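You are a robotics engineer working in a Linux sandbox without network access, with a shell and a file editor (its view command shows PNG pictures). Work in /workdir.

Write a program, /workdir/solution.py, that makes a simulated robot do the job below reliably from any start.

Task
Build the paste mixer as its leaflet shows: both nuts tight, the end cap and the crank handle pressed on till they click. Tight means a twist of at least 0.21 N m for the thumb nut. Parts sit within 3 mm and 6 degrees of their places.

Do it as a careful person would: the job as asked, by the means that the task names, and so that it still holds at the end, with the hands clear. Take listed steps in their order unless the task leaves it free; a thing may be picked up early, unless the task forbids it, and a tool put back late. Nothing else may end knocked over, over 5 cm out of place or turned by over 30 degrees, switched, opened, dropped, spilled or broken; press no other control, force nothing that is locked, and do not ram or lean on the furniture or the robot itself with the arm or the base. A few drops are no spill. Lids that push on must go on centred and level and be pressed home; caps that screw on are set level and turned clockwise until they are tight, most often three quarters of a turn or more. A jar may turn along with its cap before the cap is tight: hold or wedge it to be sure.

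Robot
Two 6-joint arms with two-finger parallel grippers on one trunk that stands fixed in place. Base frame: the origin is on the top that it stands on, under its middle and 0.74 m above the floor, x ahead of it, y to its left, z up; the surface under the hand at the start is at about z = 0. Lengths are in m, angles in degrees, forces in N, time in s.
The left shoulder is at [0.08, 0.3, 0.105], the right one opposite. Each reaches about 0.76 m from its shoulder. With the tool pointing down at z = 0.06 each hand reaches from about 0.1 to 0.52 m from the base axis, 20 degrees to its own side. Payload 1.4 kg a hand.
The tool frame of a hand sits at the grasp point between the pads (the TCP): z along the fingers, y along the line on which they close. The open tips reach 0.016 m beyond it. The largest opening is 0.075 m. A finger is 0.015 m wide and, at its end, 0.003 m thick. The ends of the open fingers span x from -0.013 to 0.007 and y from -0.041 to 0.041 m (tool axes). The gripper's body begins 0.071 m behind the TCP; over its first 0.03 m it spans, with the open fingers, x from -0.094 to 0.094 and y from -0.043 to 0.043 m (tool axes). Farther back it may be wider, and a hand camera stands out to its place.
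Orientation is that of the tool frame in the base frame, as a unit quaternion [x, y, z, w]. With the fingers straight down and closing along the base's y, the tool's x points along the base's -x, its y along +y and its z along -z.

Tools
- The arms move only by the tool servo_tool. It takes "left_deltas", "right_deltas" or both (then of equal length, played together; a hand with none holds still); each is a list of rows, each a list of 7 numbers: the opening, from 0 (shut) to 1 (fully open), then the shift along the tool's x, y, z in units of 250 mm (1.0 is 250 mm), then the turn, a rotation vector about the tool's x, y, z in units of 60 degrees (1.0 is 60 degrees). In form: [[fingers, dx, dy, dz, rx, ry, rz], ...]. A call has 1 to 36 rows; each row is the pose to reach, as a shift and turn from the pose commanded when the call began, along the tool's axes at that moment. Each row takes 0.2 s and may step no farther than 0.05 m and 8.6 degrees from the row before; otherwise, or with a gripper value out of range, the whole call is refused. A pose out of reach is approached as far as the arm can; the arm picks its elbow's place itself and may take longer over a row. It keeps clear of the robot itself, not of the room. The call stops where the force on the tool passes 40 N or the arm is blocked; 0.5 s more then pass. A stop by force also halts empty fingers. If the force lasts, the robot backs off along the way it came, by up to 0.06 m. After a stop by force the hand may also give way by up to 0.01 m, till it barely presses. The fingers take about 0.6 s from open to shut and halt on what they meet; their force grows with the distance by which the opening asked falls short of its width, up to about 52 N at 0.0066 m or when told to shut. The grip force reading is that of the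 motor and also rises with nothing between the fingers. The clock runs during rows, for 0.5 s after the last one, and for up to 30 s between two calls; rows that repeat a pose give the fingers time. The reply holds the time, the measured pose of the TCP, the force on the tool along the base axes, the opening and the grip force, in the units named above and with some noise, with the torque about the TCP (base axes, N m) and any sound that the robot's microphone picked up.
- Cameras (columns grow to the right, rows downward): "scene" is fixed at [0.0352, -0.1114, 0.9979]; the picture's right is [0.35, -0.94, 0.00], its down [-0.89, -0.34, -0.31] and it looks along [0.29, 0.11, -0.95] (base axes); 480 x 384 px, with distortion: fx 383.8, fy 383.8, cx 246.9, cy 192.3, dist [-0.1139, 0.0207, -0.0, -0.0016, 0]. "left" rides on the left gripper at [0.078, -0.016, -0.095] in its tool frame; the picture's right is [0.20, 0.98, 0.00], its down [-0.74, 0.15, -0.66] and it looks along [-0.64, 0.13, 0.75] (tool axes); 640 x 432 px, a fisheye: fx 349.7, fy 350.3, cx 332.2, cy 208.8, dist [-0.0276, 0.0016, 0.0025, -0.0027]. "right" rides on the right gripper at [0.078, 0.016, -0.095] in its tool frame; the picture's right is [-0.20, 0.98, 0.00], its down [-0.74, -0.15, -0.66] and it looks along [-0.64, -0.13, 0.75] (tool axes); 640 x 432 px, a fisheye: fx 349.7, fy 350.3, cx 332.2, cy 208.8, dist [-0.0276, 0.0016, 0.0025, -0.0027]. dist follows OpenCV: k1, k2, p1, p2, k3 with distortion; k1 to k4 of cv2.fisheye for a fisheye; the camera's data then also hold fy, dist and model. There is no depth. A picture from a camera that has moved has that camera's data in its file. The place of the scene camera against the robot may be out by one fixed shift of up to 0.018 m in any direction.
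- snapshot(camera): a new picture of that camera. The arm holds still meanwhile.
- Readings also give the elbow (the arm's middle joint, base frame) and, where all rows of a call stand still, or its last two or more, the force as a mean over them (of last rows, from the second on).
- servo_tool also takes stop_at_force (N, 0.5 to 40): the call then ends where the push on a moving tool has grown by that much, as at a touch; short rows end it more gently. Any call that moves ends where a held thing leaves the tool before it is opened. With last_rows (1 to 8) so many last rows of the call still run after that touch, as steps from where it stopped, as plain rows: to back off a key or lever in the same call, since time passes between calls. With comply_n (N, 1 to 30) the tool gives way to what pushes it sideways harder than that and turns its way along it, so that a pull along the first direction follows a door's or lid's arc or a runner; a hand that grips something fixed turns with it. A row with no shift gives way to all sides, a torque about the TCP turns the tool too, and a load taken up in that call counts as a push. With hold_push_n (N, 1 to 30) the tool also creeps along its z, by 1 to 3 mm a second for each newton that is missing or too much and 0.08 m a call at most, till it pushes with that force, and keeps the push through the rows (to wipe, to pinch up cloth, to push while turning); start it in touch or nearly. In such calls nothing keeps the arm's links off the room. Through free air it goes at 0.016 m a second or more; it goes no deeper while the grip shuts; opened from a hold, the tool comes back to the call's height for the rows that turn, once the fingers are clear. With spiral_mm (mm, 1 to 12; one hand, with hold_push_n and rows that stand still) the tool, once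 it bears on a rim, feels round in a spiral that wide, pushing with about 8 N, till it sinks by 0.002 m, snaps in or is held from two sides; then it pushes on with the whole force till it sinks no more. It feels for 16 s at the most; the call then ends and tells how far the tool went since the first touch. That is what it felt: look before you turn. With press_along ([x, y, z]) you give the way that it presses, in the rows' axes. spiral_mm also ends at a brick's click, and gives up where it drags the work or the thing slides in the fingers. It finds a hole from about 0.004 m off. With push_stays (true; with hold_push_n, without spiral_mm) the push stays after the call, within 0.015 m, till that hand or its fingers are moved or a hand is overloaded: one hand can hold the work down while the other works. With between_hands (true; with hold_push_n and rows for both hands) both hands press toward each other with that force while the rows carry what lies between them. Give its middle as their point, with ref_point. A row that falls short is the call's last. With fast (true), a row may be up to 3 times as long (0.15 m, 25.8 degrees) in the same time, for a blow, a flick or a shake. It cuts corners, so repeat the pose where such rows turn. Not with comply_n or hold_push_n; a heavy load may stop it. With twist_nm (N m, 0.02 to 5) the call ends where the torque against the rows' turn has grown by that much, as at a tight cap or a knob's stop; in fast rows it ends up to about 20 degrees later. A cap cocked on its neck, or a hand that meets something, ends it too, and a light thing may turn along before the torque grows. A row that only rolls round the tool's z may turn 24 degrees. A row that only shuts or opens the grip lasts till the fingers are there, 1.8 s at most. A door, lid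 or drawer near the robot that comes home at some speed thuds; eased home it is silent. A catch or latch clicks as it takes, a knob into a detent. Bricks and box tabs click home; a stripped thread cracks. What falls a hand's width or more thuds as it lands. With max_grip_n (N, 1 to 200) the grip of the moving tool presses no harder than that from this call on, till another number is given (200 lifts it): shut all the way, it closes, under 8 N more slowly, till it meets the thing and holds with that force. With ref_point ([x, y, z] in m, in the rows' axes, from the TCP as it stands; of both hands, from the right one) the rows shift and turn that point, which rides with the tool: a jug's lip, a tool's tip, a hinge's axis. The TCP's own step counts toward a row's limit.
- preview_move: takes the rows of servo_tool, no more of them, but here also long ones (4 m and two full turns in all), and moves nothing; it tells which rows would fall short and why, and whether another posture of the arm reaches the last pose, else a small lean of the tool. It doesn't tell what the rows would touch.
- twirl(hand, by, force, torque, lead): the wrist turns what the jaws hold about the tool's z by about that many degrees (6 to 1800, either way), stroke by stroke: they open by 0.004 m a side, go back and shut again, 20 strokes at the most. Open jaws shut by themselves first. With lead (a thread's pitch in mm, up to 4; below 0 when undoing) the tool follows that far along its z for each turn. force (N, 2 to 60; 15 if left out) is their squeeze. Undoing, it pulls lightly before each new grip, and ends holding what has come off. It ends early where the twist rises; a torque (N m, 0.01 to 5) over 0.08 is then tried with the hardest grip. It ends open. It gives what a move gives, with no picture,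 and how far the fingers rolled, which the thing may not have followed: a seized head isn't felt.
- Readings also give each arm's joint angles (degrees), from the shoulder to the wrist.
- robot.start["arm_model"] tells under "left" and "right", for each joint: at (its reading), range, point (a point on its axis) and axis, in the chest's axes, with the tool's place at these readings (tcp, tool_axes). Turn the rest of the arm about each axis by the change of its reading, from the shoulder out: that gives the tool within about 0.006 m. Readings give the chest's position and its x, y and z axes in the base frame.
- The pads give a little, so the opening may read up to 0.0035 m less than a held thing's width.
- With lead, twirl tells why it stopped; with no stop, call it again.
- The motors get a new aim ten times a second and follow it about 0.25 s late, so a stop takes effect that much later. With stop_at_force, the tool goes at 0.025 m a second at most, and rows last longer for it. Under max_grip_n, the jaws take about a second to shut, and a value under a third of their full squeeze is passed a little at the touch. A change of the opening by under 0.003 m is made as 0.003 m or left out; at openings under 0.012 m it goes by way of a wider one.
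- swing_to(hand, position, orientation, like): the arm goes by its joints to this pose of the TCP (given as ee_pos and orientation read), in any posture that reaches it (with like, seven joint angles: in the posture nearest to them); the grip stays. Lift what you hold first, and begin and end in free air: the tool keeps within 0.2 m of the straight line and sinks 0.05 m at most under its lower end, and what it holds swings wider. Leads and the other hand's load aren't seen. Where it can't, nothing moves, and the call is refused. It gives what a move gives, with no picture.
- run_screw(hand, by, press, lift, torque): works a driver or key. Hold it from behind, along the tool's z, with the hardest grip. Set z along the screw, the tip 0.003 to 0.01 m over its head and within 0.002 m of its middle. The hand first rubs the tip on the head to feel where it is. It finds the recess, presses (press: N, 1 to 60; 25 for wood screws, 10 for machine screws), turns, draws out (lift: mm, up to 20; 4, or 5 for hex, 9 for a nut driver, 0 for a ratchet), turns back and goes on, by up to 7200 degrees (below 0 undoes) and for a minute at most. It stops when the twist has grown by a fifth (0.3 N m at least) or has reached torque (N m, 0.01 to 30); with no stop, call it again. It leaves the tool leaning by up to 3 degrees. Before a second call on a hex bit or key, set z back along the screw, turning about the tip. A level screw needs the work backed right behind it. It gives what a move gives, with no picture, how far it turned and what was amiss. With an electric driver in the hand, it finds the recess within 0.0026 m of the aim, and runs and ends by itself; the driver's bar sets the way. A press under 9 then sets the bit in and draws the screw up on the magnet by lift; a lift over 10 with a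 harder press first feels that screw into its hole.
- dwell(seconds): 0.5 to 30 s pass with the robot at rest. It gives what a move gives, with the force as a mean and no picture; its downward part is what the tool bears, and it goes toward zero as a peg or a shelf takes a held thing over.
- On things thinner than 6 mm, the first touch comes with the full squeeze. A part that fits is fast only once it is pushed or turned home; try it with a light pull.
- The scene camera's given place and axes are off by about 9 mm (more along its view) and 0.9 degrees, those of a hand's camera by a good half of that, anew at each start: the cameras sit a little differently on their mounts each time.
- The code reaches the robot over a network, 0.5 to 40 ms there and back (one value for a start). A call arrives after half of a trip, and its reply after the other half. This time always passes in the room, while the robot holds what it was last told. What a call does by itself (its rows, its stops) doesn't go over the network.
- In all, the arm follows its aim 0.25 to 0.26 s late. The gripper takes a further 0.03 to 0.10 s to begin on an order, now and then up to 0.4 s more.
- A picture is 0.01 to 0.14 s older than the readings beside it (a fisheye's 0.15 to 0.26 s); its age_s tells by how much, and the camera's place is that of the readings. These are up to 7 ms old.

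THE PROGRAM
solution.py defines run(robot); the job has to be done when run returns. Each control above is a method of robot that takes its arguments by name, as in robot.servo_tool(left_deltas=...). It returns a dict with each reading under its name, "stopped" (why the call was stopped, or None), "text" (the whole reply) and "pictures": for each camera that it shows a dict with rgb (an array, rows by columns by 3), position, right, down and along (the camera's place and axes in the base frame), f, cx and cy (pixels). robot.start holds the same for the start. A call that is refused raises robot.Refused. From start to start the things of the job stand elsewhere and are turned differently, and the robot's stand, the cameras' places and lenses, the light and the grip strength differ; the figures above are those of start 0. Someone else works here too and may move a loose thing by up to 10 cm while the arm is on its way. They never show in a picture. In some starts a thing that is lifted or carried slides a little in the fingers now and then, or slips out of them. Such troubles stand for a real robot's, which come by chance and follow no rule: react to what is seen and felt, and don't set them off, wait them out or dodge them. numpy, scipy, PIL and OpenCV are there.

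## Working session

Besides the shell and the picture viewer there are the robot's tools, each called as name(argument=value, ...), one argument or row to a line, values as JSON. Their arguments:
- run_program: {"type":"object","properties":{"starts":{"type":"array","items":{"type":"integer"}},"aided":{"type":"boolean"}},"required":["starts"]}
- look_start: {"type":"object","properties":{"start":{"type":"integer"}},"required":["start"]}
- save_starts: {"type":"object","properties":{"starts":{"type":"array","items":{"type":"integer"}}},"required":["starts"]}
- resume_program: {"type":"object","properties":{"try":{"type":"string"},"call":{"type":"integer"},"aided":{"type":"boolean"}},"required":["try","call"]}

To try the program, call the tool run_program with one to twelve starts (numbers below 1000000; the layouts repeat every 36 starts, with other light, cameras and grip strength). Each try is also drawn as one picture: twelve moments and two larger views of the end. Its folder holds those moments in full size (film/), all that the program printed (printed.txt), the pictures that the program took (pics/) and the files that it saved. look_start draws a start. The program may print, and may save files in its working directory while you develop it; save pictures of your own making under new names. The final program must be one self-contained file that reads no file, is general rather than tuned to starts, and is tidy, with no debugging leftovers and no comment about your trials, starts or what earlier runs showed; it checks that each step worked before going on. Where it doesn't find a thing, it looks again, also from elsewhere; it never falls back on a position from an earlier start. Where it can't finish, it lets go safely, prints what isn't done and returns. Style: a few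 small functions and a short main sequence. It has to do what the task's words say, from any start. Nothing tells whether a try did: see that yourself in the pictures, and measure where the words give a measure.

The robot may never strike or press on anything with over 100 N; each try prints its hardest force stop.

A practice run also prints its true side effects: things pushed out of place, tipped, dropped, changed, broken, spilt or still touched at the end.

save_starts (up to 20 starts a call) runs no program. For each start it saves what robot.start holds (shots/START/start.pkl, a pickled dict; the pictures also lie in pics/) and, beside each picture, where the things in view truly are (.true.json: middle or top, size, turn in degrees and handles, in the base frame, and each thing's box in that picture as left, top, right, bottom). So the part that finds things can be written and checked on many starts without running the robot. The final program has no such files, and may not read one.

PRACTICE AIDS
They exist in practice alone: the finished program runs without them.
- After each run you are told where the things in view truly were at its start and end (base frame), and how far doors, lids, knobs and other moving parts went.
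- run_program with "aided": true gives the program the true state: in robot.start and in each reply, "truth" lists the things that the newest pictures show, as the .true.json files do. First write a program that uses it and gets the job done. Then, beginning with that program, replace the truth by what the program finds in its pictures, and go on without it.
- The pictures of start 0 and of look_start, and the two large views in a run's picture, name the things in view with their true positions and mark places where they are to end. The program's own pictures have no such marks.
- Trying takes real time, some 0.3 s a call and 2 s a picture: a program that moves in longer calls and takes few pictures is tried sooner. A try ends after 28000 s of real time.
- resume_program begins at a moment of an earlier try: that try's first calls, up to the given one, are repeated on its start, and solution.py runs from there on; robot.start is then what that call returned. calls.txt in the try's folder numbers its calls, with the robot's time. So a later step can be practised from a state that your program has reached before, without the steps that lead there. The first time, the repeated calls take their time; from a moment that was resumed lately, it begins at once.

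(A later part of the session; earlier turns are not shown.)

```bash
cd /workdir && wc -l src/*.py && cat src/00_head.py src/10_math.py src/20_kin.py src/30_shapes.py src/35_kit.py
```

```text
   18 src/00_head.py
   58 src/10_math.py
   47 src/20_kin.py
   99 src/30_shapes.py
   62 src/35_kit.py
  163 src/40_belief.py
  165 src/50_vision.py
  124 src/55_find.py
  137 src/60_motion.py
  104 src/65_plan.py
  128 src/70_look.py
  132 src/80_skills.py
   35 src/90_main.py
 1272 total
"""Builds the paste mixer as its leaflet shows.

The hand cameras match outlines of the parts to their pictures. One Kalman filter keeps the poses of all parts
and the errors of both arms. Each part is found, gripped, lined up by sight, eased home by feel and checked.
"""
import cv2
import numpy as np
from numpy.linalg import inv, norm
from scipy.ndimage import gaussian_filter1d
from scipy.spatial.transform import Rotation

MM, DEG = 1e-3, np.pi / 180
UP = np.array([0.0, 0.0, 1.0])
RANDOM = np.random.default_rng(0)


class Setback(Exception):
    """A step did not work out and has to be tried afresh."""
# ---------------------------------------------------------------- poses

def turn(axis, angle):
    """Rotation matrices about the x, y or z axis (0, 1, 2)."""
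    out = np.zeros(np.shape(angle) + (3, 3))
    i, j = (axis + 1) % 3, (axis + 2) % 3
    out[..., axis, axis] = 1
    out[..., i, i] = out[..., j, j] = np.cos(angle)
    out[..., j, i], out[..., i, j] = np.sin(angle), -np.sin(angle)
    return out


def pose(place=(0, 0, 0), axes=np.eye(3)):
    out = np.zeros(np.broadcast_shapes(np.shape(place)[:-1], axes.shape[:-2]) + (4, 4))
    out[..., :3, :3], out[..., :3, 3], out[..., 3, 3] = axes, place, 1
    return out


def spin(angle, axis=2):
    return pose(axes=turn(axis, angle))


def rise(height):
    return pose(np.multiply.outer(height, UP))


def from_twist(twist):
    return pose(twist[..., :3], Rotation.from_rotvec(twist[..., 3:]).as_matrix())


def to_twist(T):
    return np.concatenate([T[..., :3, 3], Rotation.from_matrix(T[..., :3, :3]).as_rotvec()], -1)


def adjoint(T):
    R = T[:3, :3]
    return np.block([[R, np.cross(T[:3, 3], R.T).T], [0 * R, R]])


def moved(T, points):
    return points @ np.swapaxes(T[..., :3, :3], -1, -2) + T[..., None, :3, 3]


def unit(v):
    return v / (norm(v, axis=-1, keepdims=True) + 1e-12)


def heading(v):
    return np.arctan2(v[..., 1], v[..., 0])


def wrapped(angle, period):
    return (angle + period / 2) % period - period / 2


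def spread(mm, degrees):
    """Standard deviations of a pose along and about its three axes."""
    return np.r_[np.ones(3) * mm * MM, np.ones(3) * degrees * DEG]
# ---------------------------------------------------------------- arm kinematics, from the arm's first joint

HIP, UPPER, FORE, NECK, CROOK = 0.02, 0.264, 0.25224, 0.074, 13.76 * DEG
HAND = np.array([0.044, 0.0, 0.1663])
LOW, HIGH = np.radians([[-135, -80, 25, -88, -88, -118], [135, 115, 172, 88, 88, 118]])
MOUNT = {"left": from_twist(np.array([0.0787, -0.0167, -0.0953, -0.5992, -0.488, 1.3038])),
         "right": from_twist(np.array([0.078, 0.0162, -0.0955, -0.5147, -0.6326, 1.69]))}


def chain(q):
    """A point on each joint's axis, each axis, and the tool pose."""
    yaw = turn(2, q[..., 0])
    lean = np.cumsum(q[..., 1:4], -1) - [0, CROOK, 0]
    points = [0 * yaw[..., 0], HIP * yaw[..., 0]]
    for k, length in enumerate((UPPER, FORE, NECK)):
        link = yaw @ turn(1, lean[..., k])
        points.append(points[-1] + length * link[..., 2])
    tool = link @ turn(0, q[..., 4]) @ turn(2, q[..., 5])
    axes = [yaw[..., 2]] + 3 * [yaw[..., 1]] + [link[..., 0], tool[..., 2]]
    return np.stack(points + points[-1:], -2), np.stack(axes, -2), pose(points[-1] + tool @ HAND, tool)


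def forward(q):
    return chain(q)[2]


def inverse(T):
    wrist = T[..., :3, 3] - T[..., :3, :3] @ HAND
    R = turn(2, -heading(wrist)) @ T[..., :3, :3]
    lean = np.arctan2(R[..., 0, 2], R[..., 2, 2]) % (2 * np.pi)
    out = norm(wrist[..., :2], axis=-1) - HIP - NECK * np.sin(lean)
    up = wrist[..., 2] - NECK * np.cos(lean)
    bend = np.arccos(np.clip((out**2 + up**2 - UPPER**2 - FORE**2) / (2 * UPPER * FORE), -1, 1))
    shoulder = np.arctan2(out, up) - np.arctan2(FORE * np.sin(bend), UPPER + FORE * np.cos(bend))
    return np.stack([heading(wrist), shoulder, bend + CROOK, lean - shoulder - bend - CROOK,
                     -np.arcsin(np.clip(R[..., 1, 2], -1, 1)), np.arctan2(R[..., 1, 0], R[..., 1, 1])], -1)


def levers(q):
    """The lever with which the hand's weight bends each joint."""
    points, axes, tool = chain(q)
    weight = points[..., -1:, :] + 0.05 * tool[..., None, :3, 2]
    return np.cross(weight - points, axes)[..., 2]


def slack(q):
    return np.minimum(q - LOW, HIGH - q).min(-1)
# ---------------------------------------------------------------- shapes, in mm

GREY, BLACK, SHADE, GLOSS = (110, 110, 110), (38, 38, 40), (70, 70, 66), None
WHITE, IVORY, WOOD = (165, 165, 160), (160, 155, 135), (135, 90, 50)
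RED, GREEN, BLUE = (145, 45, 42), (50, 100, 62), (35, 70, 125)
BRASS, YELLOW = (155, 122, 45), (170, 140, 28)


def rounded(length, width, radius, x=0.0):
    """Outline of a rectangle with round corners."""
    count = int(np.clip(3 + 0.6 * radius, 3, 16))
    angle = (np.arange(4 * count) + 0.5) / count * np.pi / 2
    ray = np.c_[np.cos(angle), np.sin(angle)]
    return [x, 0] + np.sign(ray) * [length / 2 - radius, width / 2 - radius] + radius * ray


def disc(diameter, x=0.0):
    return rounded(diameter, diameter, diameter / 2, x)


def box(length, width, x=0.0):
    return np.array([[1, 1], [-1, 1], [-1, -1], [1, -1]]) * [length / 2, width / 2] + [x, 0]


def cog(teeth, tooth):
    flank = np.array(tooth) + [1.5 * teeth, 0]
    tooth = np.vstack([flank * [1, -1], flank[::-1]])
    return np.vstack([tooth @ turn(2, -2 * np.pi * k / teeth)[:2, :2] for k in range(teeth)])


class Solid:
    """An outline with holes, swept through the heights z, where it may be scaled and shifted."""

    def __init__(self, paint, z, *loops, scale=1.0, shift=0.0):
        self.paint, self.z = paint, np.array(z) * MM
        self.args = (paint, z, *loops), dict(scale=scale, shift=shift)  #DEV
        self.scale, self.shift = (np.ones((2, len(z))) * scale).T, (np.ones((2, len(z))) * shift).T * MM
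        loops = [loop[::-1 if k else 1] * MM for k, loop in enumerate(loops)]
        self.corner, self.cell = loops[0].min(0) - 2 * MM, max(0.25 * MM, np.ptp(loops[0], axis=0).max() / 700)
        self.mask = np.zeros(((np.ptp(loops[0], axis=0) + 4 * MM) / self.cell).astype(int)[::-1], np.uint8)
        cv2.fillPoly(self.mask, [np.int32(np.round((loop - self.corner) / self.cell)) for loop in loops], 1)
        outer, inner = (cv2.distanceTransform(m, cv2.DIST_L2, 5) for m in (1 - self.mask, self.mask))
        self.field = (outer - inner) * self.cell
        skins = [np.dstack([loop * self.scale[:, None] + self.shift[:, None], np.outer(self.z, np.ones(len(loop)))])
                 for loop in loops]
        self.low, self.high = skins[0].min((0, 1)), skins[0].max((0, 1))
        edges = np.vstack([self.edges_of(skin) for skin in skins])
        step = np.clip(norm(self.high - self.low) / 30, 1.5 * MM, 3.5 * MM)
        counts = np.maximum(1, np.round(norm(edges[:, 1], axis=1) / step)).astype(int)
        edges = np.repeat(edges, counts, 0)
        self.points = edges[:, 0] + edges[:, 1] * np.concatenate([(np.arange(n) + 0.5) / n for n in counts])[:, None]
        self.tangents, self.faces = edges[:, 1] / np.repeat(counts, counts)[:, None], edges[:, 2:]

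    @staticmethod
    def edges_of(skin):
        """Each edge of a swept loop: its start, its run and the normals of the two faces that meet there."""
        around, upward = np.roll(skin, -1, 1) - skin, np.diff(skin, axis=0)
        wall = unit(np.cross(around[:-1], upward))
        faces = np.vstack([0 * wall[:1] - UP, wall, 0 * wall[:1] + UP])
        rings = np.stack([skin, around, faces[:-1], faces[1:]], 2)
        ribs = np.stack([skin[:-1], upward, wall, np.roll(wall, 1, 1)], 2)
        return np.vstack([rings, ribs]).reshape(-1, 4, 3)

    def outline(self, eye):
        """Points, tangents and outward normals of the silhouette."""
        sight = eye - self.points
        on = np.einsum("nij,nj->ni", self.faces, sight).prod(1) < 0
        normals = unit(np.cross(self.tangents[on], sight[on]))
        normals *= np.sign(np.sum(normals * self.faces[on].sum(1), 1, keepdims=True))
        return self.points[on], self.tangents[on], normals

    def gap(self, points):
        """Rough distance to the surface, negative inside."""
        z = points[..., 2]
        scale, shift = (np.stack([np.interp(z, self.z, v) for v in a.T], -1) for a in (self.scale, self.shift))
        cell = ((points[..., :2] - shift) / scale - self.corner) / self.cell
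        near = np.clip(cell, 0, np.array(self.field.shape[::-1]) - 1)
        index = np.round(near).astype(int)
        flat = self.field[index[..., 1], index[..., 0]] * scale.min(-1) + norm((cell - near) * scale, axis=-1) * self.cell
        tall = np.maximum(self.z[0] - z, z - self.z[-1])
        return np.where((flat > 0) & (tall > 0), np.hypot(flat, tall), np.maximum(flat, tall))

    def hit(self, eye, points):
        """Where the rays from the eye through the points first meet the solid; 1 is at the point."""
        rays = points - eye + 1e-12
        a, b = (self.low - eye) / rays, (self.high - eye) / rays
        enter, leave = np.maximum(np.minimum(a, b).max(1), 0), np.maximum(a, b).min(1)
        out, meets = np.full(len(points), np.inf), enter < leave
        if meets.any():
            along = np.linspace(enter[meets] + 1e-5, leave[meets] - 1e-5, 14, axis=1)
            out[meets] = np.where(self.gap(eye + along[..., None] * rays[meets, None]) < 0, along, np.inf).min(1)
        return out


def lathe(paint, z, diameters, x=0.0, bore=0.0):
    """A round solid; the bore is a share of the diameter."""
    most = max(diameters)
    loops = [disc(most)] + ([disc(most * bore)] if bore else [])
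    return Solid(paint, z, *loops, scale=np.array(diameters) / most, shift=[[x], [0]])
# ---------------------------------------------------------------- the kit and the hand, in mm

POST, PIN, BEARING, THROW = 104.0, 61.0, 18.4, 43.5


def pale(paint, z, *loops):
    """Only the top of a pale solid stands out against the table."""
    return [Solid(paint, [z[1] - 0.1, z[1]], *loops), Solid(GREY, [z[0], z[1] - 0.1], *loops)]


def tube(paint, z, diameter, bore):
    dark = tuple(c // 3 for c in paint)
    return [Solid(paint, z, disc(diameter)), Solid(dark, [z[1] - 0.05, z[1] + 0.05], disc(bore))]


ENDS = disc(11.3, POST), disc(11.3, -POST)
CRANK = np.vstack([rounded(66, 22, 10, 21)[:9], rounded(66, 22, 5, 21)[6:18], rounded(66, 22, 10, 21)[27:]])
SHAPES = {
    "base": [Solid(RED, [4, 16], rounded(250, 128, 1)), Solid(BLACK, [16, 23], disc(91.6), disc(80.8))]
    + [lathe(GLOSS, [16, 112, 113, 131], [10, 10, 8, 8], x) for x in (POST, -POST)],
    "deck": [Solid(RED, [0, 6], rounded(234, 54, 10), *ENDS, disc(24, BEARING), disc(24, -BEARING)),
             Solid(GLOSS, [6, 26], disc(8, PIN))],
    "cover": pale(WHITE, [0, 5], rounded(234, 44, 10), *ENDS, disc(19.3, PIN)),
    "stand": [Solid(WOOD, [0, 56], box(110, 38))],
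    "leaflet": [Solid(WHITE, [0, 4], box(410, 10)),
                Solid(GLOSS, [0, 280], box(440, 160), scale=[[1, 1], [1, 0.3]], shift=[[0, 0], [70, 120]])],
    "bowl": [Solid(SHADE, [46, 46.5], disc(112), disc(107.5)), lathe(GLOSS, [0, 7, 18, 32, 46], [52, 78, 96, 108, 112])],
    "drive gear": [Solid(GREEN, [0, 10], cog(16, [(-3.2, 2), (0, 1.75), (2.5, 0.65)])), Solid(GREEN, [10, 49], disc(18)),
                   Solid(GREY, [49, 59], box(10, 10)), Solid(GLOSS, [59, 69], disc(7))],
    "long sleeve": tube(BLACK, [0, 56], 20, 11.2),
    "crank": [Solid(BLACK, [0, 10], CRANK, box(10.7, 10.7)), Solid(GLOSS, [10, 30], disc(8, THROW))],
    "short sleeve": tube(BLUE, [0, 30], 20, 11.2),
    "beater": [Solid(BLACK, [56, 64], disc(30)), Solid(BLACK, [50, 56], disc(22.6)), Solid(GLOSS, [64, 80], box(8, 8)),
               lathe(GLOSS, [0, 4, 22, 27, 50], [12, 20, 20, 5, 5])],
    "small gear": pale(IVORY, [0, 10], cog(12, [(-3.3, 2.2), (0, 1.75), (2.5, 0.7)]))
    + pale(IVORY, [10, 19], disc(20), box(8.8, 8.8)),
    "nut": tube(BRASS, [4, 14], 29.5, 8) + [Solid(GLOSS, [0, 4], disc(16))],
    "handle": [lathe(WOOD, [0, 8, 27, 30], [14, 21.4, 22, 15])],
    "cap": [lathe(YELLOW, [0, 12.5, 14], [18, 18, 15])],
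    "bush": tube(BRASS, [0, 8], 18, 9),
}
FINGER = np.array([[-66, -76, 8, 3.6, 22], [-48, -59.1, 8.2, 2.75, 19], [-30, -45.3, 8.1, 1.9, 12.6],
                   [-13, -29.8, 8, 0.9, 6.4], [2, -16.2, 7.4, 0, 5.1], [14.5, -5.1, 7.6, 0, 2.6], [15.7, -3.8, 7.3, 0, 2.2]])
PALM = [Solid(GLOSS, [-100, -66], rounded(104, 90, 10, -42)), Solid(GLOSS, [-200, -100], disc(70, -44))]


def finger(side):
    """FINGER lists, by z in the tool frame, the back and front edges, the inner face and the thickness."""
    return [Solid(paint, z, box(20, 20) + [10, 10 * side], scale=[(front - back) / 20, thick / 20], shift=[back, side * face])
            for paint, (z, back, front, face, thick) in ((BLACK, FINGER[1:].T), (GLOSS, FINGER[:2].T))]


def lying(middle, height, tilt=90):
    return pose([0, 0, height * MM], turn(1, tilt * DEG)) @ rise(-middle * MM)


PAIRS = ("long sleeve", "short sleeve", "beater", "small gear", "nut")
ROUND = ("bowl", "long sleeve", "short sleeve", "beater", "nut", "handle", "cap", "bush")
TEETH = {"drive gear": 16, "small gear": 12}
RESTS = {name: [pose()] for name in SHAPES} | {
    "deck": [pose(), rise(12 * MM)], "cover": [pose(), rise(12 * MM)], "crank": [pose([-21 * MM, 0, 0])],
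    "beater": [lying(58, 15, 83)], "handle": [lying(15, 11)]}
```

```bash
cd /workdir && cat src/40_belief.py src/50_vision.py
```

```text
# ---------------------------------------------------------------- what is believed about the scene

class Frame:
    """A pose on a parent frame, whose error is a part of the filter's state."""

    def __init__(self, parent, local, sigma):
        self.world, self.parent, self.local = parent.world, parent, local
        self.index = self.world.enrol(self, sigma)

    @property
    def pose(self):
        return self.parent.pose @ self.local

    def motion(self):
        """How the filter's state moves this frame, as a twist in the base frame."""
        J = self.parent.motion()
        J[:, self.index] += adjoint(self.pose)
        return J

    def correct(self, error):
        self.local = self.local @ from_twist(error)

    def against(self, other):
        """How the filter's state moves this frame against another, in its own axes."""
        return adjoint(inv(self.pose)) @ (self.motion() - other.motion())

    def doubt(self, other):
        H = self.against(other)
        return H @ self.world.P @ H.T

    def attach(self, parent):
        H, P = self.against(parent), self.world.P
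        self.parent, self.local = parent, inv(parent.pose) @ self.pose
        P[self.index] = H @ P
        P[:, self.index] = P @ H.T

    def loosen(self, sigma, axes=None, keep=1.0):
        """Adds doubt, given along and about the axes of a pose (its own by default)."""
        P, A = self.world.P, np.eye(6) if axes is None else adjoint(inv(self.pose) @ axes)
        P[self.index] *= keep
        P[:, self.index] *= keep
        P[self.index, self.index] += A * sigma**2 @ A.T

    def put(self, parent, T, sigma, axes=None):
        self.parent, self.local = parent, inv(parent.pose) @ T
        self.loosen(sigma, axes, keep=0.0)

    def tie(self, other, T, sigma):
        """Takes in that this frame is at the pose T, which moves with the other frame."""
        self.world.update(self.against(other), np.diag(sigma**-2), to_twist(inv(self.pose) @ T) / sigma**2)


class Joints(Frame):
    """The arm's chain: each joint has an unknown offset and sags by an unknown amount."""

    def __init__(self, parent):
        super().__init__(parent, np.eye(4), np.r_[np.radians([0.6, 0.7, 0.9, 2, 2, 2.5]), 0, 0.04, 0.05, 0.15, 0.2, 0])
        self.errors, self.reading = np.zeros((2, 6)), np.zeros(6)

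    def bend(self, q):
        return self.errors[0] + self.errors[1] * levers(q)

    def correct(self, error):
        self.errors = self.errors + error.reshape(2, 6)
        points, axes, self.local = chain(self.reading + self.bend(self.reading))
        twists = np.c_[np.cross(points, axes), axes].T
        self.twists = np.c_[twists, twists * levers(self.reading)]

    def motion(self):
        J = self.parent.motion()
        J[:, self.index] += adjoint(self.parent.pose) @ self.twists
        return J


class Body(Frame):
    """A frame with a shape."""

    def __init__(self, parent, name, solids, known=False):
        super().__init__(parent, np.eye(4), np.zeros(6))
        self.name, self.solids, self.known, self.fitted = name, solids, known, False
        low, high = np.min([s.low for s in solids], 0), np.max([s.high for s in solids], 0)
        self.middle, self.size = (low + high) / 2, high - low
        self.world.bodies.append(self)

    @property
    def centre(self):
        return moved(self.pose, self.middle)[0]


class World:
    """The base frame, and the Kalman filter over the errors of all frames in it."""

    pose = np.eye(4)

    def __init__(self):
        self.world, self.P, self.frames, self.bodies, self.arms = self, np.zeros((0, 0)), [], [], []

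    def enrol(self, frame, sigma):
        index = slice(len(self.P), len(self.P) + len(sigma))
        self.P = np.pad(self.P, (0, len(sigma)))
        self.P[index, index] = np.diag(sigma**2)
        self.frames.append(frame)
        return index

    def motion(self):
        return np.zeros((6, len(self.P)))

    def update(self, H, information, pull):
        PH = self.P @ H.T
        gain = PH @ inv(np.eye(len(H)) + information @ H @ PH)
        self.P -= gain @ information @ PH.T
        self.P = (self.P + self.P.T) / 2
        for frame in self.frames:
            frame.correct(gain[frame.index] @ pull)

    def all(self, name):
        return [body for body in self.bodies if body.name == name]

    def now(self):
        """Returns to the arms' present readings after older pictures have been gone through."""
        for arm in self.arms:
            arm.assume(arm.reading, arm.width)

    def saved(self):
        return self.P.copy(), [dict(vars(frame)) for frame in self.frames]

    def restore(self, saved):
        self.P = saved[0].copy()
        for frame, state in zip(self.frames, saved[1]):
            vars(frame).update(state)


class Rig:
    """Where an arm's hand, fingers and camera truly are, given its readings."""

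    WANDER = spread(0.5, 0.18)

    def __init__(self, world, side):
        self.world, self.side, self.sign = world, side, 1 if side == "left" else -1
        self.root = pose([0.06, 0.3 * self.sign, 0.105])
        self.foot = Frame(world, self.root, spread([8, 3, 2.5], [0.25, 0.9, 0.1]))
        self.joints = Joints(self.foot)
        self.hand = Body(self.joints, "hand", PALM, known=True)
        self.hand.loosen(self.WANDER)
        self.camera = Frame(self.hand, MOUNT[side], spread([3, 3.5, 5], 0.4))
        self.fingers = [Body(self.hand, "finger", finger(side), known=True) for side in (1, -1)]
        world.arms.append(self)

    def assume(self, reading, width):
        keep = np.exp(-norm(reading - self.joints.reading) / (60 * DEG))
        self.joints.reading = reading
        self.joints.correct(np.zeros(12))
        self.hand.local = from_twist(keep * to_twist(self.hand.local))
        self.hand.loosen(self.WANDER * np.sqrt(1 - keep**2), keep=keep)
        for body, side in zip(self.fingers, (1, -1)):
            body.local = pose([0, side * width / 2, 0])

    def pose_at(self, q):
        return self.foot.pose @ forward(q + self.joints.bend(q)) @ self.hand.local

    def reading_for(self, T):
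        q = inverse(inv(self.foot.pose) @ T @ inv(self.hand.local))
        return q - self.joints.bend(q - self.joints.errors[0])
# ---------------------------------------------------------------- seeing

OPPONENT = np.float32([[0.15, 0.15, 0.15], [1, -1, 0], [0.45, 0.45, -0.9]])


def tone(rgb):
    """Brightness, redness and yellowness on a log scale, where light and colour cast only add a constant."""
    return np.log(np.float32(rgb) + 12) @ OPPONENT.T


def sample(image, pixels):
    return cv2.remap(image, np.float32(pixels), None, cv2.INTER_LINEAR, borderMode=cv2.BORDER_REPLICATE)


def likeness(seen, expected):
    """1 where a step in tone is the expected one, 0 where there is none, below 0 where it is the reverse."""
    dot = lambda a, b: np.einsum("...c,...c->...", a, b)
    return 2 * dot(seen, expected) / (dot(seen, seen) + dot(expected, expected))


class View:
    """A picture of a hand camera, with the arm's readings at that time."""

    def __init__(self, arm, picture):
        self.arm, self.reading, self.width = arm, arm.reading, arm.width
        self.focal, self.axis = np.array([picture["f"], picture["fy"]]), np.array([picture["cx"], picture["cy"]])
        self.lens = np.r_[picture["dist"][::-1], 1]
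        self.rgb = np.float32(picture["rgb"])
        self.clear = np.float32(self.shows(np.indices(self.rgb.shape[1::-1]).T)).copy()
        for body in arm.fingers:
            points = np.vstack([solid.points for solid in body.solids])
            pixels = np.int32(self.project(moved(inv(arm.camera.local) @ body.local, points)))
            for z in np.arange(-0.06, 0.02, 0.01):
                cv2.fillConvexPoly(self.clear, cv2.convexHull(pixels[np.abs(points[:, 2] - z) < 0.009]), 0)
        rail = np.c_[np.full(9, 0.01), np.linspace(-0.08, 0.08, 9), np.full(9, -0.055)]
        rail = self.project(moved(inv(arm.camera.local), rail))
        cv2.fillPoly(self.clear, [np.int32(np.vstack([rail, rail[::-1] + [0, 300]]))], 0)
        self.clear = cv2.erode(self.clear, np.ones((9, 9)))
        self.rgb *= np.float32(GREY / (np.median(self.rgb[self.clear > 0][::50], 0) + 1))
        self.tone = tone(cv2.GaussianBlur(self.rgb, (0, 0), 0.8))

    def recall(self):
        self.arm.assume(self.reading, self.width)
        return self.arm.camera.pose

    def project(self, points):
        out = np.hypot(points[..., 0], points[..., 1]) + 1e-12
        angle = np.arctan2(out, points[..., 2])
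        bent = angle * np.polyval(self.lens, np.minimum(angle, 1.3) ** 2)
        return points[..., :2] * (bent / out)[..., None] * self.focal + self.axis

    def shows(self, pixels, border=5):
        inside = (pixels > border) & (pixels < np.array(self.rgb.shape[1::-1]) - border)
        return inside.all(-1) & (norm((pixels - self.axis) / self.focal, axis=-1) < 0.98)


class Outline:
    """The edges of a body that a view ought to show, each with the step in tone across it."""

    def __init__(self, view, body):
        camera, T = view.recall(), body.pose
        self.view, self.body, self.base = view, body, inv(camera) @ T
        solids = [solid for solid in body.solids if solid.paint]
        pieces = [solid.outline(inv(self.base)[:3, 3]) for solid in solids]
        points, tangents, normals = (np.vstack(a) for a in zip(*pieces))
        paints = np.repeat([solid.paint for solid in solids], [len(p[0]) for p in pieces], 0)
        pixels, ahead, beside = (view.project(moved(self.base, points + d)) for d in (0, tangents, 0.1 * MM * normals))
        clear, behind = backdrop(body.world, camera[:3, 3], moved(T, points + 0.6 * MM * normals))
        steps = tone(paints) - tone(behind)
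        keep = clear & view.shows(pixels) & (norm(steps, axis=1) > 0.1)
        across = unit((ahead - pixels)[:, ::-1] * [1, -1])
        across *= np.sign(np.sum(across * (beside - pixels), 1, keepdims=True))
        self.points, self.across, self.steps = points[keep], across[keep], steps[keep]
        self.lengths = np.minimum(norm(ahead - pixels, axis=1), 6)[keep]
        self.length = self.lengths.sum()

    def placed(self, twist):
        """The points' pixels once the body has moved by a twist, and how they follow a further one."""
        twists = twist + np.vstack([np.zeros(6), 1e-5 * np.eye(6)])
        pixels = self.view.project(moved(self.base @ from_twist(twists), self.points))
        return pixels[0], (pixels[1:] - pixels[0]) / 1e-5

    def search(self, doubt):
        """The best of many poses within the doubt, found by narrowing in on the good ones."""
        values, vectors = np.linalg.eigh(doubt)
        root = (vectors * np.sqrt(np.abs(values))).T
        some = np.searchsorted(np.cumsum(self.lengths), (np.arange(90) + 0.5) / 90 * self.length)
        best, scatter = np.zeros(6), 2.25 * np.eye(6)
        for _ in range(8):
            pixels, J = self.placed(best @ root)
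            pixels, J, across = pixels[some], np.tensordot(root, J[:, some], 1), self.across[some]
            slide = np.einsum("knc,nc->nk", J, across)
            reach = np.sqrt(np.mean(np.sum(slide @ scatter * slide, 1)))
            if reach < 1.2:
                break
            tries = RANDOM.multivariate_normal(np.zeros(6), scatter, 300)
            at, apart = pixels + np.tensordot(tries, J, 1), np.clip(reach / 3, 1.5, 12) * across
            seen = sample(self.view.tone, at - apart) - sample(self.view.tone, at + apart)
            scores = likeness(seen, self.steps[some]).mean(1) - 0.004 * np.sum((best + tries) ** 2, 1)
            good = tries[np.argsort(-scores)[:24]]
            best, scatter = best + good[:8].mean(0), np.cov(good.T) + 0.02 * scatter
        return best @ root

    def edges(self, pixels, reach):
        """How far out from each pixel its edge lies, and whether there is one."""
        offsets = np.arange(-reach - 3, reach + 3.1, 0.5)
        colours = sample(self.view.rgb, pixels[:, None] + offsets[:, None] * self.across[:, None])
        tones = tone(gaussian_filter1d(colours, 1.2, axis=1))
        steps = tones[:, 3:-9] - tones[:, 9:-3]
        strength = np.einsum("nkc,nc->nk", steps, unit(self.steps))
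        rows, peak = np.arange(len(pixels)), (strength * (1 - 0.3 * (offsets[6:-6] / reach) ** 2)).argmax(1)
        window = colours[rows[:, None], peak[:, None] + np.arange(13)] @ OPPONENT.T
        profile = np.einsum("nkc,nc->nk", window, window[:, -4:].mean(1) - window[:, :4].mean(1))
        slope = np.maximum(gaussian_filter1d(profile, 1, axis=1, order=1), 0) ** 2 + 1e-9
        out = offsets[peak] + slope @ np.arange(13) / slope.sum(1) / 2 + 0.4 * norm(self.steps[:, 1:], axis=1)
        return out, (likeness(steps[rows, peak], self.steps) > 0.3) & (np.abs(out) < reach)

    def fit(self, doubt):
        """Lays the outline on the picture's edges and returns the share of it that found one."""
        if self.length < 25:
            return 0.0
        self.twist = self.search(doubt)
        for reach in (4, 3, 2.5):
            pixels, J = self.placed(self.twist)
            out, found = self.edges(pixels, reach)
            A = np.einsum("knc,nc->nk", J, self.across)
            wanted = out + A @ self.twist
            for _ in range(3):
                weights = found * self.lengths / (1 + (out / (reach / 4)) ** 2) ** 2 * 60 / (self.length + 150)
                swell = weights / (weights.sum() + 0.35**-2)
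                B = (A - swell @ A).T * weights
                self.information, self.pull = B @ A, B @ wanted
                self.twist = np.linalg.solve(np.eye(6) + doubt @ self.information, doubt @ self.pull)
                out = wanted - A @ self.twist
                self.swell = swell @ out
                out -= swell @ out
        self.good, self.out = found & (np.abs(out) < 1.0), out
        return self.lengths @ self.good / self.length


def backdrop(world, eye, points, ignore=()):
    """Whether the eye sees each point, and the paint of what lies behind it."""
    (front, depth), paint = np.full((2, len(points)), np.inf), np.tile(GREY, (len(points), 1))
    rays = unit(points - eye)
    for body in world.bodies:
        if body.known and body not in ignore:
            to_body = inv(body.pose)
            origin = moved(to_body, eye)[0]
            toward = (body.middle - origin) @ to_body[:3, :3]
            near = np.flatnonzero(toward @ toward - np.maximum(rays @ toward, 0) ** 2 < body.size @ body.size / 4)
            for solid in body.solids if len(near) else []:
                hit = solid.hit(origin, moved(to_body, points[near]))
                front[near], first = np.minimum(front[near], hit), hit < depth[near]
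                if solid.paint:
                    depth[near[first]], paint[near[first]] = hit[first], solid.paint
    return (1 - front) * norm(points - eye, axis=1) < 4 * MM, paint


def match(view, body, least=0.5):
    """Corrects the belief by how the view shows the body. Returns the outline's matched share and its length."""
    outline = Outline(view, body)
    share = outline.fit(body.doubt(view.arm.camera))
    if share > least:
        body.world.update(body.against(view.arm.camera), outline.information, outline.pull)
    return share, outline.length
```

```bash
cd /workdir && cat src/55_find.py src/60_motion.py
```

```text
# ---------------------------------------------------------------- finding things

CELL = 2.5 * MM
MAP_X, MAP_Y = np.arange(-0.06, 0.7, CELL), np.arange(-0.7, 0.86, CELL)


def top_view(views, height):
    """The views' tones on a level plane, against those of the bare table."""
    total, weights = np.zeros((len(MAP_X), len(MAP_Y), 3), np.float32), 1e-3
    coarse = np.dstack(np.meshgrid(MAP_X[::4] + 1.5 * CELL, MAP_Y[::4] + 1.5 * CELL, height, indexing="ij"))
    fine = lambda grid: cv2.resize(np.float32(grid), total.shape[1::-1])
    for view in views:
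        points = moved(inv(view.recall()), coarse)
        pixels = fine(view.project(points))
        weight = (sample(view.clear, pixels) * fine(norm(points, axis=-1) ** -6))[..., None]
        total, weights = total + weight * sample(view.tone, pixels), weights + weight
    plan = (total + 1e-3 * tone(GREY)) / weights - tone(GREY)
    table = cv2.medianBlur(np.uint8(np.clip(128 + 200 * plan[::4, ::4], 0, 255)), 15)
    return plan - np.clip(fine(table) - 128, [-80, -12, -12], [80, 12, 12]).astype(np.float32) / 200


def footprint(solids, T):
    """A filter that answers to the solids' shape, seen from above, on a ground of another colour."""
    reach = max(norm(moved(T, solid.points)[:, :2], axis=1).max() for solid in solids) + 15 * MM
    grid = np.arange(-round(reach / CELL), round(reach / CELL) + 1) * CELL
    points = moved(inv(T), np.dstack(np.meshgrid(grid, grid, 0, indexing="ij")).reshape(-1, 3))
    hits = np.min([solid.hit(moved(inv(T), 5 * UP)[0], points) for solid in solids], 0)
    inside = np.float32(np.isfinite(hits)).reshape(len(grid), -1)
    around = cv2.dilate(inside, np.ones((9, 9))) - cv2.dilate(inside, np.ones((3, 3)))
    return inside / inside.sum() - around / around.sum()


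def guesses(body, views, near):
    """Poses on the table where the body's colour and size fit, the best first."""
    main, found = body.solids[0], []
    allowed = np.ones((len(MAP_X), len(MAP_Y)), bool)
    if near is not None:
        allowed = np.hypot(MAP_X[:, None] - near[0], MAP_Y - near[1]) < near[2]
    for rest in RESTS[body.name]:
        plan = top_view(views, moved(rest, (main.low + main.high) / 2)[0, 2])
        colour = np.maximum(likeness(plan, tone(main.paint) - tone(GREY)), 0) ** 3 * ~taken(body)
        symmetric = rest[2, 2] > 0.9 and (body.name in ROUND or body.name in TEETH)
        step = np.clip(6 * MM / body.size[0] * 2, 4 * DEG, 20 * DEG)
        poses = spin(np.arange(0, step if symmetric else np.pi, step)) @ rest
        alike = [solid for solid in body.solids if solid.paint == main.paint]
        answers = np.array([cv2.filter2D(colour, -1, footprint(alike, T)) for T in poses])
        best = answers.max(0)
        for i, j in np.argwhere((best == cv2.dilate(best, np.ones((15, 15)))) & (best > 0.08) & allowed):
            found.append((best[i, j], pose([MAP_X[i], MAP_Y[j], 0]) @ poses[answers[:, i, j].argmax()]))
    return [T for _, T in sorted(found, key=lambda f: -f[0])]


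def taken(body):
    """Where other things stand on the map."""
    mask = np.zeros((len(MAP_X), len(MAP_Y)), np.uint8)
    for other in body.world.bodies:
        if other.known and other is not body and other.parent is body.world:
            points = moved(other.pose, other.solids[0].points)[:, 1::-1]
            cv2.fillConvexPoly(mask, cv2.convexHull(np.int32((points - [MAP_Y[0], MAP_X[0]]) / CELL + 0.5)), 1)
    return cv2.dilate(mask, np.ones((3, 3))) > 0


def lookalikes(body, T):
    """The poses that differ from this one only in small features."""
    if body.name in TEETH:
        return list(T @ spin(np.arange(TEETH[body.name] // 4) * 2 * np.pi / TEETH[body.name]))
    if body.name in ("deck", "cover", "crank") or abs(T[2, 2]) < 0.5:
        main = body.solids[0]
        middle = pose(moved(T, (main.low + main.high) / 2)[0])
        return [T, middle @ spin(np.pi) @ inv(middle) @ T]
    return [T]


def lay(body, T, mm, degrees):
    """Supposes that the body rests on the table, within so much of this pose."""
    if abs(T[2, 2]) > 0.9 and body.name in ROUND:
        degrees = 0
    height, tilt = (6, 3) if body.name in ("deck", "cover") else (0.3, 0.8) if abs(T[2, 2]) < 0.5 else (0.05, 0.03)
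    main = body.solids[0]
    body.put(body.world, T, spread([mm, mm, height], [tilt, tilt, degrees]),
             pose(moved(T, (main.low + main.high) / 2)[0]))
    body.known = True


def best_views(body, views, count):
    """The views that show most of the body."""
    def worth(view):
        points = moved(inv(view.recall()) @ body.pose, body.solids[0].points[::7])
        return np.mean(sample(view.clear, view.project(points)[None])[0] / norm(points, axis=1))
    return [view for view in sorted(views, key=worth, reverse=True)[:count] if worth(view) > 0.3]


def trial(body, T, views):
    """How well the body fits the views near this pose, and the fitted pose. The belief stays as it was."""
    saved = body.world.saved()
    lay(body, T, 4, np.clip(0.4 / body.size[0], 3, 10))
    views = best_views(body, views, 4)
    first = [match(view, body, 0.35)[0] for view in views[:3]]
    shares = [(0.0, 1.0)]
    if max(first, default=0) > 0.4:
        lay(body, body.pose, 0.7, 2)
        shares += [match(view, body) for view in views]
    T = body.pose
    body.world.restore(saved)
    share, length = np.array(shares).T
    return share @ length / length.sum(), T


def locate(body, views, near=None):
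    """Searches the views for a body that lies on the table."""
    body.known, trials = False, [(0.0, None)]
    for guess in guesses(body, views, near)[:6]:
        score, T = trial(body, guess, views)
        trials.append((score, T))
        trials += [trial(body, U, views) for U in lookalikes(body, T)[1:] if score > 0.3]
        if max(t[0] for t in trials) > 0.8:
            break
    score, T = max(trials, key=lambda t: t[0])
    note("locate", body.name, [round(t[0], 2) for t in trials[1:]])  #DEV
    if score > 0.55:
        lay(body, T, 2, 3)
        for view in best_views(body, views, 6):
            match(view, body)
    return body.known
# ---------------------------------------------------------------- moving

WIDEST = 75 * MM
ROW_UNITS, ROW_LIMITS = spread(250, 60), np.array([45 * MM, 8.2 * DEG])


def hand_balls(width):
    """Balls (x, y, z, radius) that cover the hand with its camera, in the tool frame."""
    balls = [[x, y, -84, 24] for x in (-6, -30, -54, -78) for y in (-33, 0, 33)]
    balls += [[-44, 0, -125, 44], [-44, 0, -175, 58], [86, 10, -103, 27], [86, -10, -103, 27]]
    balls += [[x, 0, -112, 18] for x in (10, 35, 60)]
    for z in (14.5, 10, 5, -1, -8, -16, -25, -35, -46, -58):
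        back, front, face, thick = (np.interp(z, FINGER[:, 0], column) for column in FINGER.T[1:])
        across = np.linspace(back + thick / 2, front - thick / 2, int((front - back) / max(5, 0.9 * thick)) + 1)
        balls += [[x, side * (width / MM / 2 + face + thick / 2), z, thick * 0.55] for x in across for side in (1, -1)]
    return np.array(balls) * MM


def room(world, T, balls, ignore=()):
    """The least gap between the balls, carried to each pose, and the table or any body."""
    points = moved(T, balls[:, :3])
    gaps = points[..., 2].copy()
    for body in world.bodies:
        if body.known and body not in ignore:
            local = moved(inv(body.pose) @ T, balls[:, :3])
            near = (np.abs(local - body.middle) - body.size / 2).max(-1) < balls[:, 3] + 20 * MM
            for solid in body.solids if near.any() else []:
                gaps[near] = np.minimum(gaps[near], solid.gap(local[near]))
    return np.minimum((gaps - balls[:, 3]).min(-1), 20 * MM)


def through(points):
    """Closely spaced joint angles along straight legs."""
    legs = [np.linspace(a, b, int(norm((b - a) * [3, 3, 3, 2, 2, 1]) / (5 * DEG)) + 2)[1:] for a, b in zip(points, points[1:])]
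    return np.vstack([points[0], *legs])


def thinned(path):
    """As few of the poses as the limits for one row allow."""
    kept = [path[0]]
    for here, beyond in zip(path[1:], path[2:]):
        if (norm(to_twist(inv(kept[-1]) @ beyond).reshape(2, 3), axis=1) > ROW_LIMITS).any():
            kept.append(here)
    return np.array(kept[1:] + [path[-1]])


class Arm(Rig):
    """Moves one arm. Poses are true ones, in the base frame; aim is the pose last commanded, as the motors read."""

    def __init__(self, world, robot, side):
        super().__init__(world, side)
        self.robot, self.opening, self.load = robot, WIDEST, None
        self.mirror = np.array([self.sign, 1, 1, 1, self.sign, self.sign])
        self.read(robot.start)
        self.aim, self.lead = forward(self.reading), np.zeros(6)

    def read(self, reply):
        tool = pose(reply[self.side + "_ee_pos"], Rotation.from_quat(reply[self.side + "_orientation"]).as_matrix())
        self.reply, self.reading, self.width = reply, inverse(inv(self.root) @ tool), reply[self.side + "_grip_width"]
        self.assume(self.reading, self.width)

    def snap(self):
        picture = self.robot.snapshot(camera=self.side)["pictures"][self.side]
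        self.assume(self.reading, self.width)
        return View(self, picture)

    def play(self, path, **options):
        """Sends poses as rows. Returns why the arm stopped early, if it did."""
        for poses in np.array_split(path, -(-len(path) // 36)):
            rows = np.c_[np.full(len(poses), self.opening / WIDEST), to_twist(inv(self.aim) @ poses) / ROW_UNITS]
            self.read(self.robot.servo_tool(**{self.side + "_deltas": rows.tolist()}, **options))
            self.aim = poses[-1]
            if self.reply["stopped"] or "out of reach" in self.reply["text"]:
                self.aim = forward(self.reading)
                return self.reply["stopped"] or "out of reach"
        return None

    def follow(self, points, **options):
        return self.play(thinned(forward(through([inverse(self.aim), *points]))), **options)

    def room(self, T, width=None, ignore=(), laden=True):
        balls = hand_balls(max(self.width, self.opening) if width is None else width)
        if self.load and laden:
            points = moved(self.load.local, np.vstack([solid.points for solid in self.load.solids]))
            balls = np.vstack([balls, np.pad(points[::len(points) // 150 + 1], ((0, 0), (0, 1)))])
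        return room(self.world, T, balls, (self.hand, *self.fingers, self.load, *ignore))

    def route(self, goal):
        """Joint angles to pass on a free way to the goal; the detour grows until there is one."""
        start = inverse(self.aim)
        ends = self.room(self.pose_at(np.array([start, goal])))
        for detour in np.linspace(0, 1, 250) ** 0.7:
            shares = np.array([[RANDOM.uniform(0, 0.4)], [RANDOM.uniform(0.6, 1)]])
            sideways = RANDOM.normal([0, -40, -10, 0, 0, 0], [15, 20, 25, 20, 15, 15], (2, 6)) * DEG
            points = [start, *np.clip(start + shares * (goal - start) + detour * sideways, LOW + DEG, HIGH - DEG), goal]
            path = self.pose_at(through(points))
            away = norm(path[:, None, :3, 3] - path[[0, -1], :3, 3], axis=2)
            if (self.room(path) > np.minimum((ends - MM + 0.15 * away).min(1), 12 * MM)).all():
                return points[1:]
        raise Setback("no free way for the arm")

    def travel(self, goal):
        self.lead = np.zeros(6)
        stopped = self.follow(self.route(goal))
        if stopped:
            raise Setback(stopped)

    def glide(self, *poses, **options):
        """Moves the hand along straight lines through the poses, in rows of a centimetre at most."""
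        path = [self.aim]
        for T in poses:
            start, goal = path[-1], forward(np.clip(self.reading_for(T) + self.lead, LOW, HIGH))
            twist = to_twist(inv(start) @ goal)
            count = int(max(norm(twist[:3]) / (10 * MM), norm(twist[3:]) / ROW_LIMITS[1])) + 1
            path += list(start @ from_twist(np.outer(np.arange(1, count + 1) / count, twist)))
        return self.play(np.array(path[1:]), **options)

    def settle(self, T, within):
        """Goes to the pose and leads the command until friction leaves the hand close enough, seen from above."""
        for _ in range(7):
            self.glide(T)
            if norm((self.hand.pose - T)[:3, 3] * [1, 1, 0.4]) < within:
                break
            self.lead = np.clip(self.lead + 0.5 * (self.reading_for(T) - self.reading), -1.5 * DEG, 1.5 * DEG)

    def grip(self, opening, **options):
        self.opening = float(np.clip(opening, 0, WIDEST))
        self.play(np.array([self.aim, self.aim]), **options)

    def park(self):
        goal = np.radians([25, -40, 112, 84, 0, 0]) * self.mirror
        if norm(goal - self.reading) > 5 * DEG:
            self.travel(goal)

    @property
    def other(self):
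        return next(arm for arm in self.world.arms if arm is not self)
```

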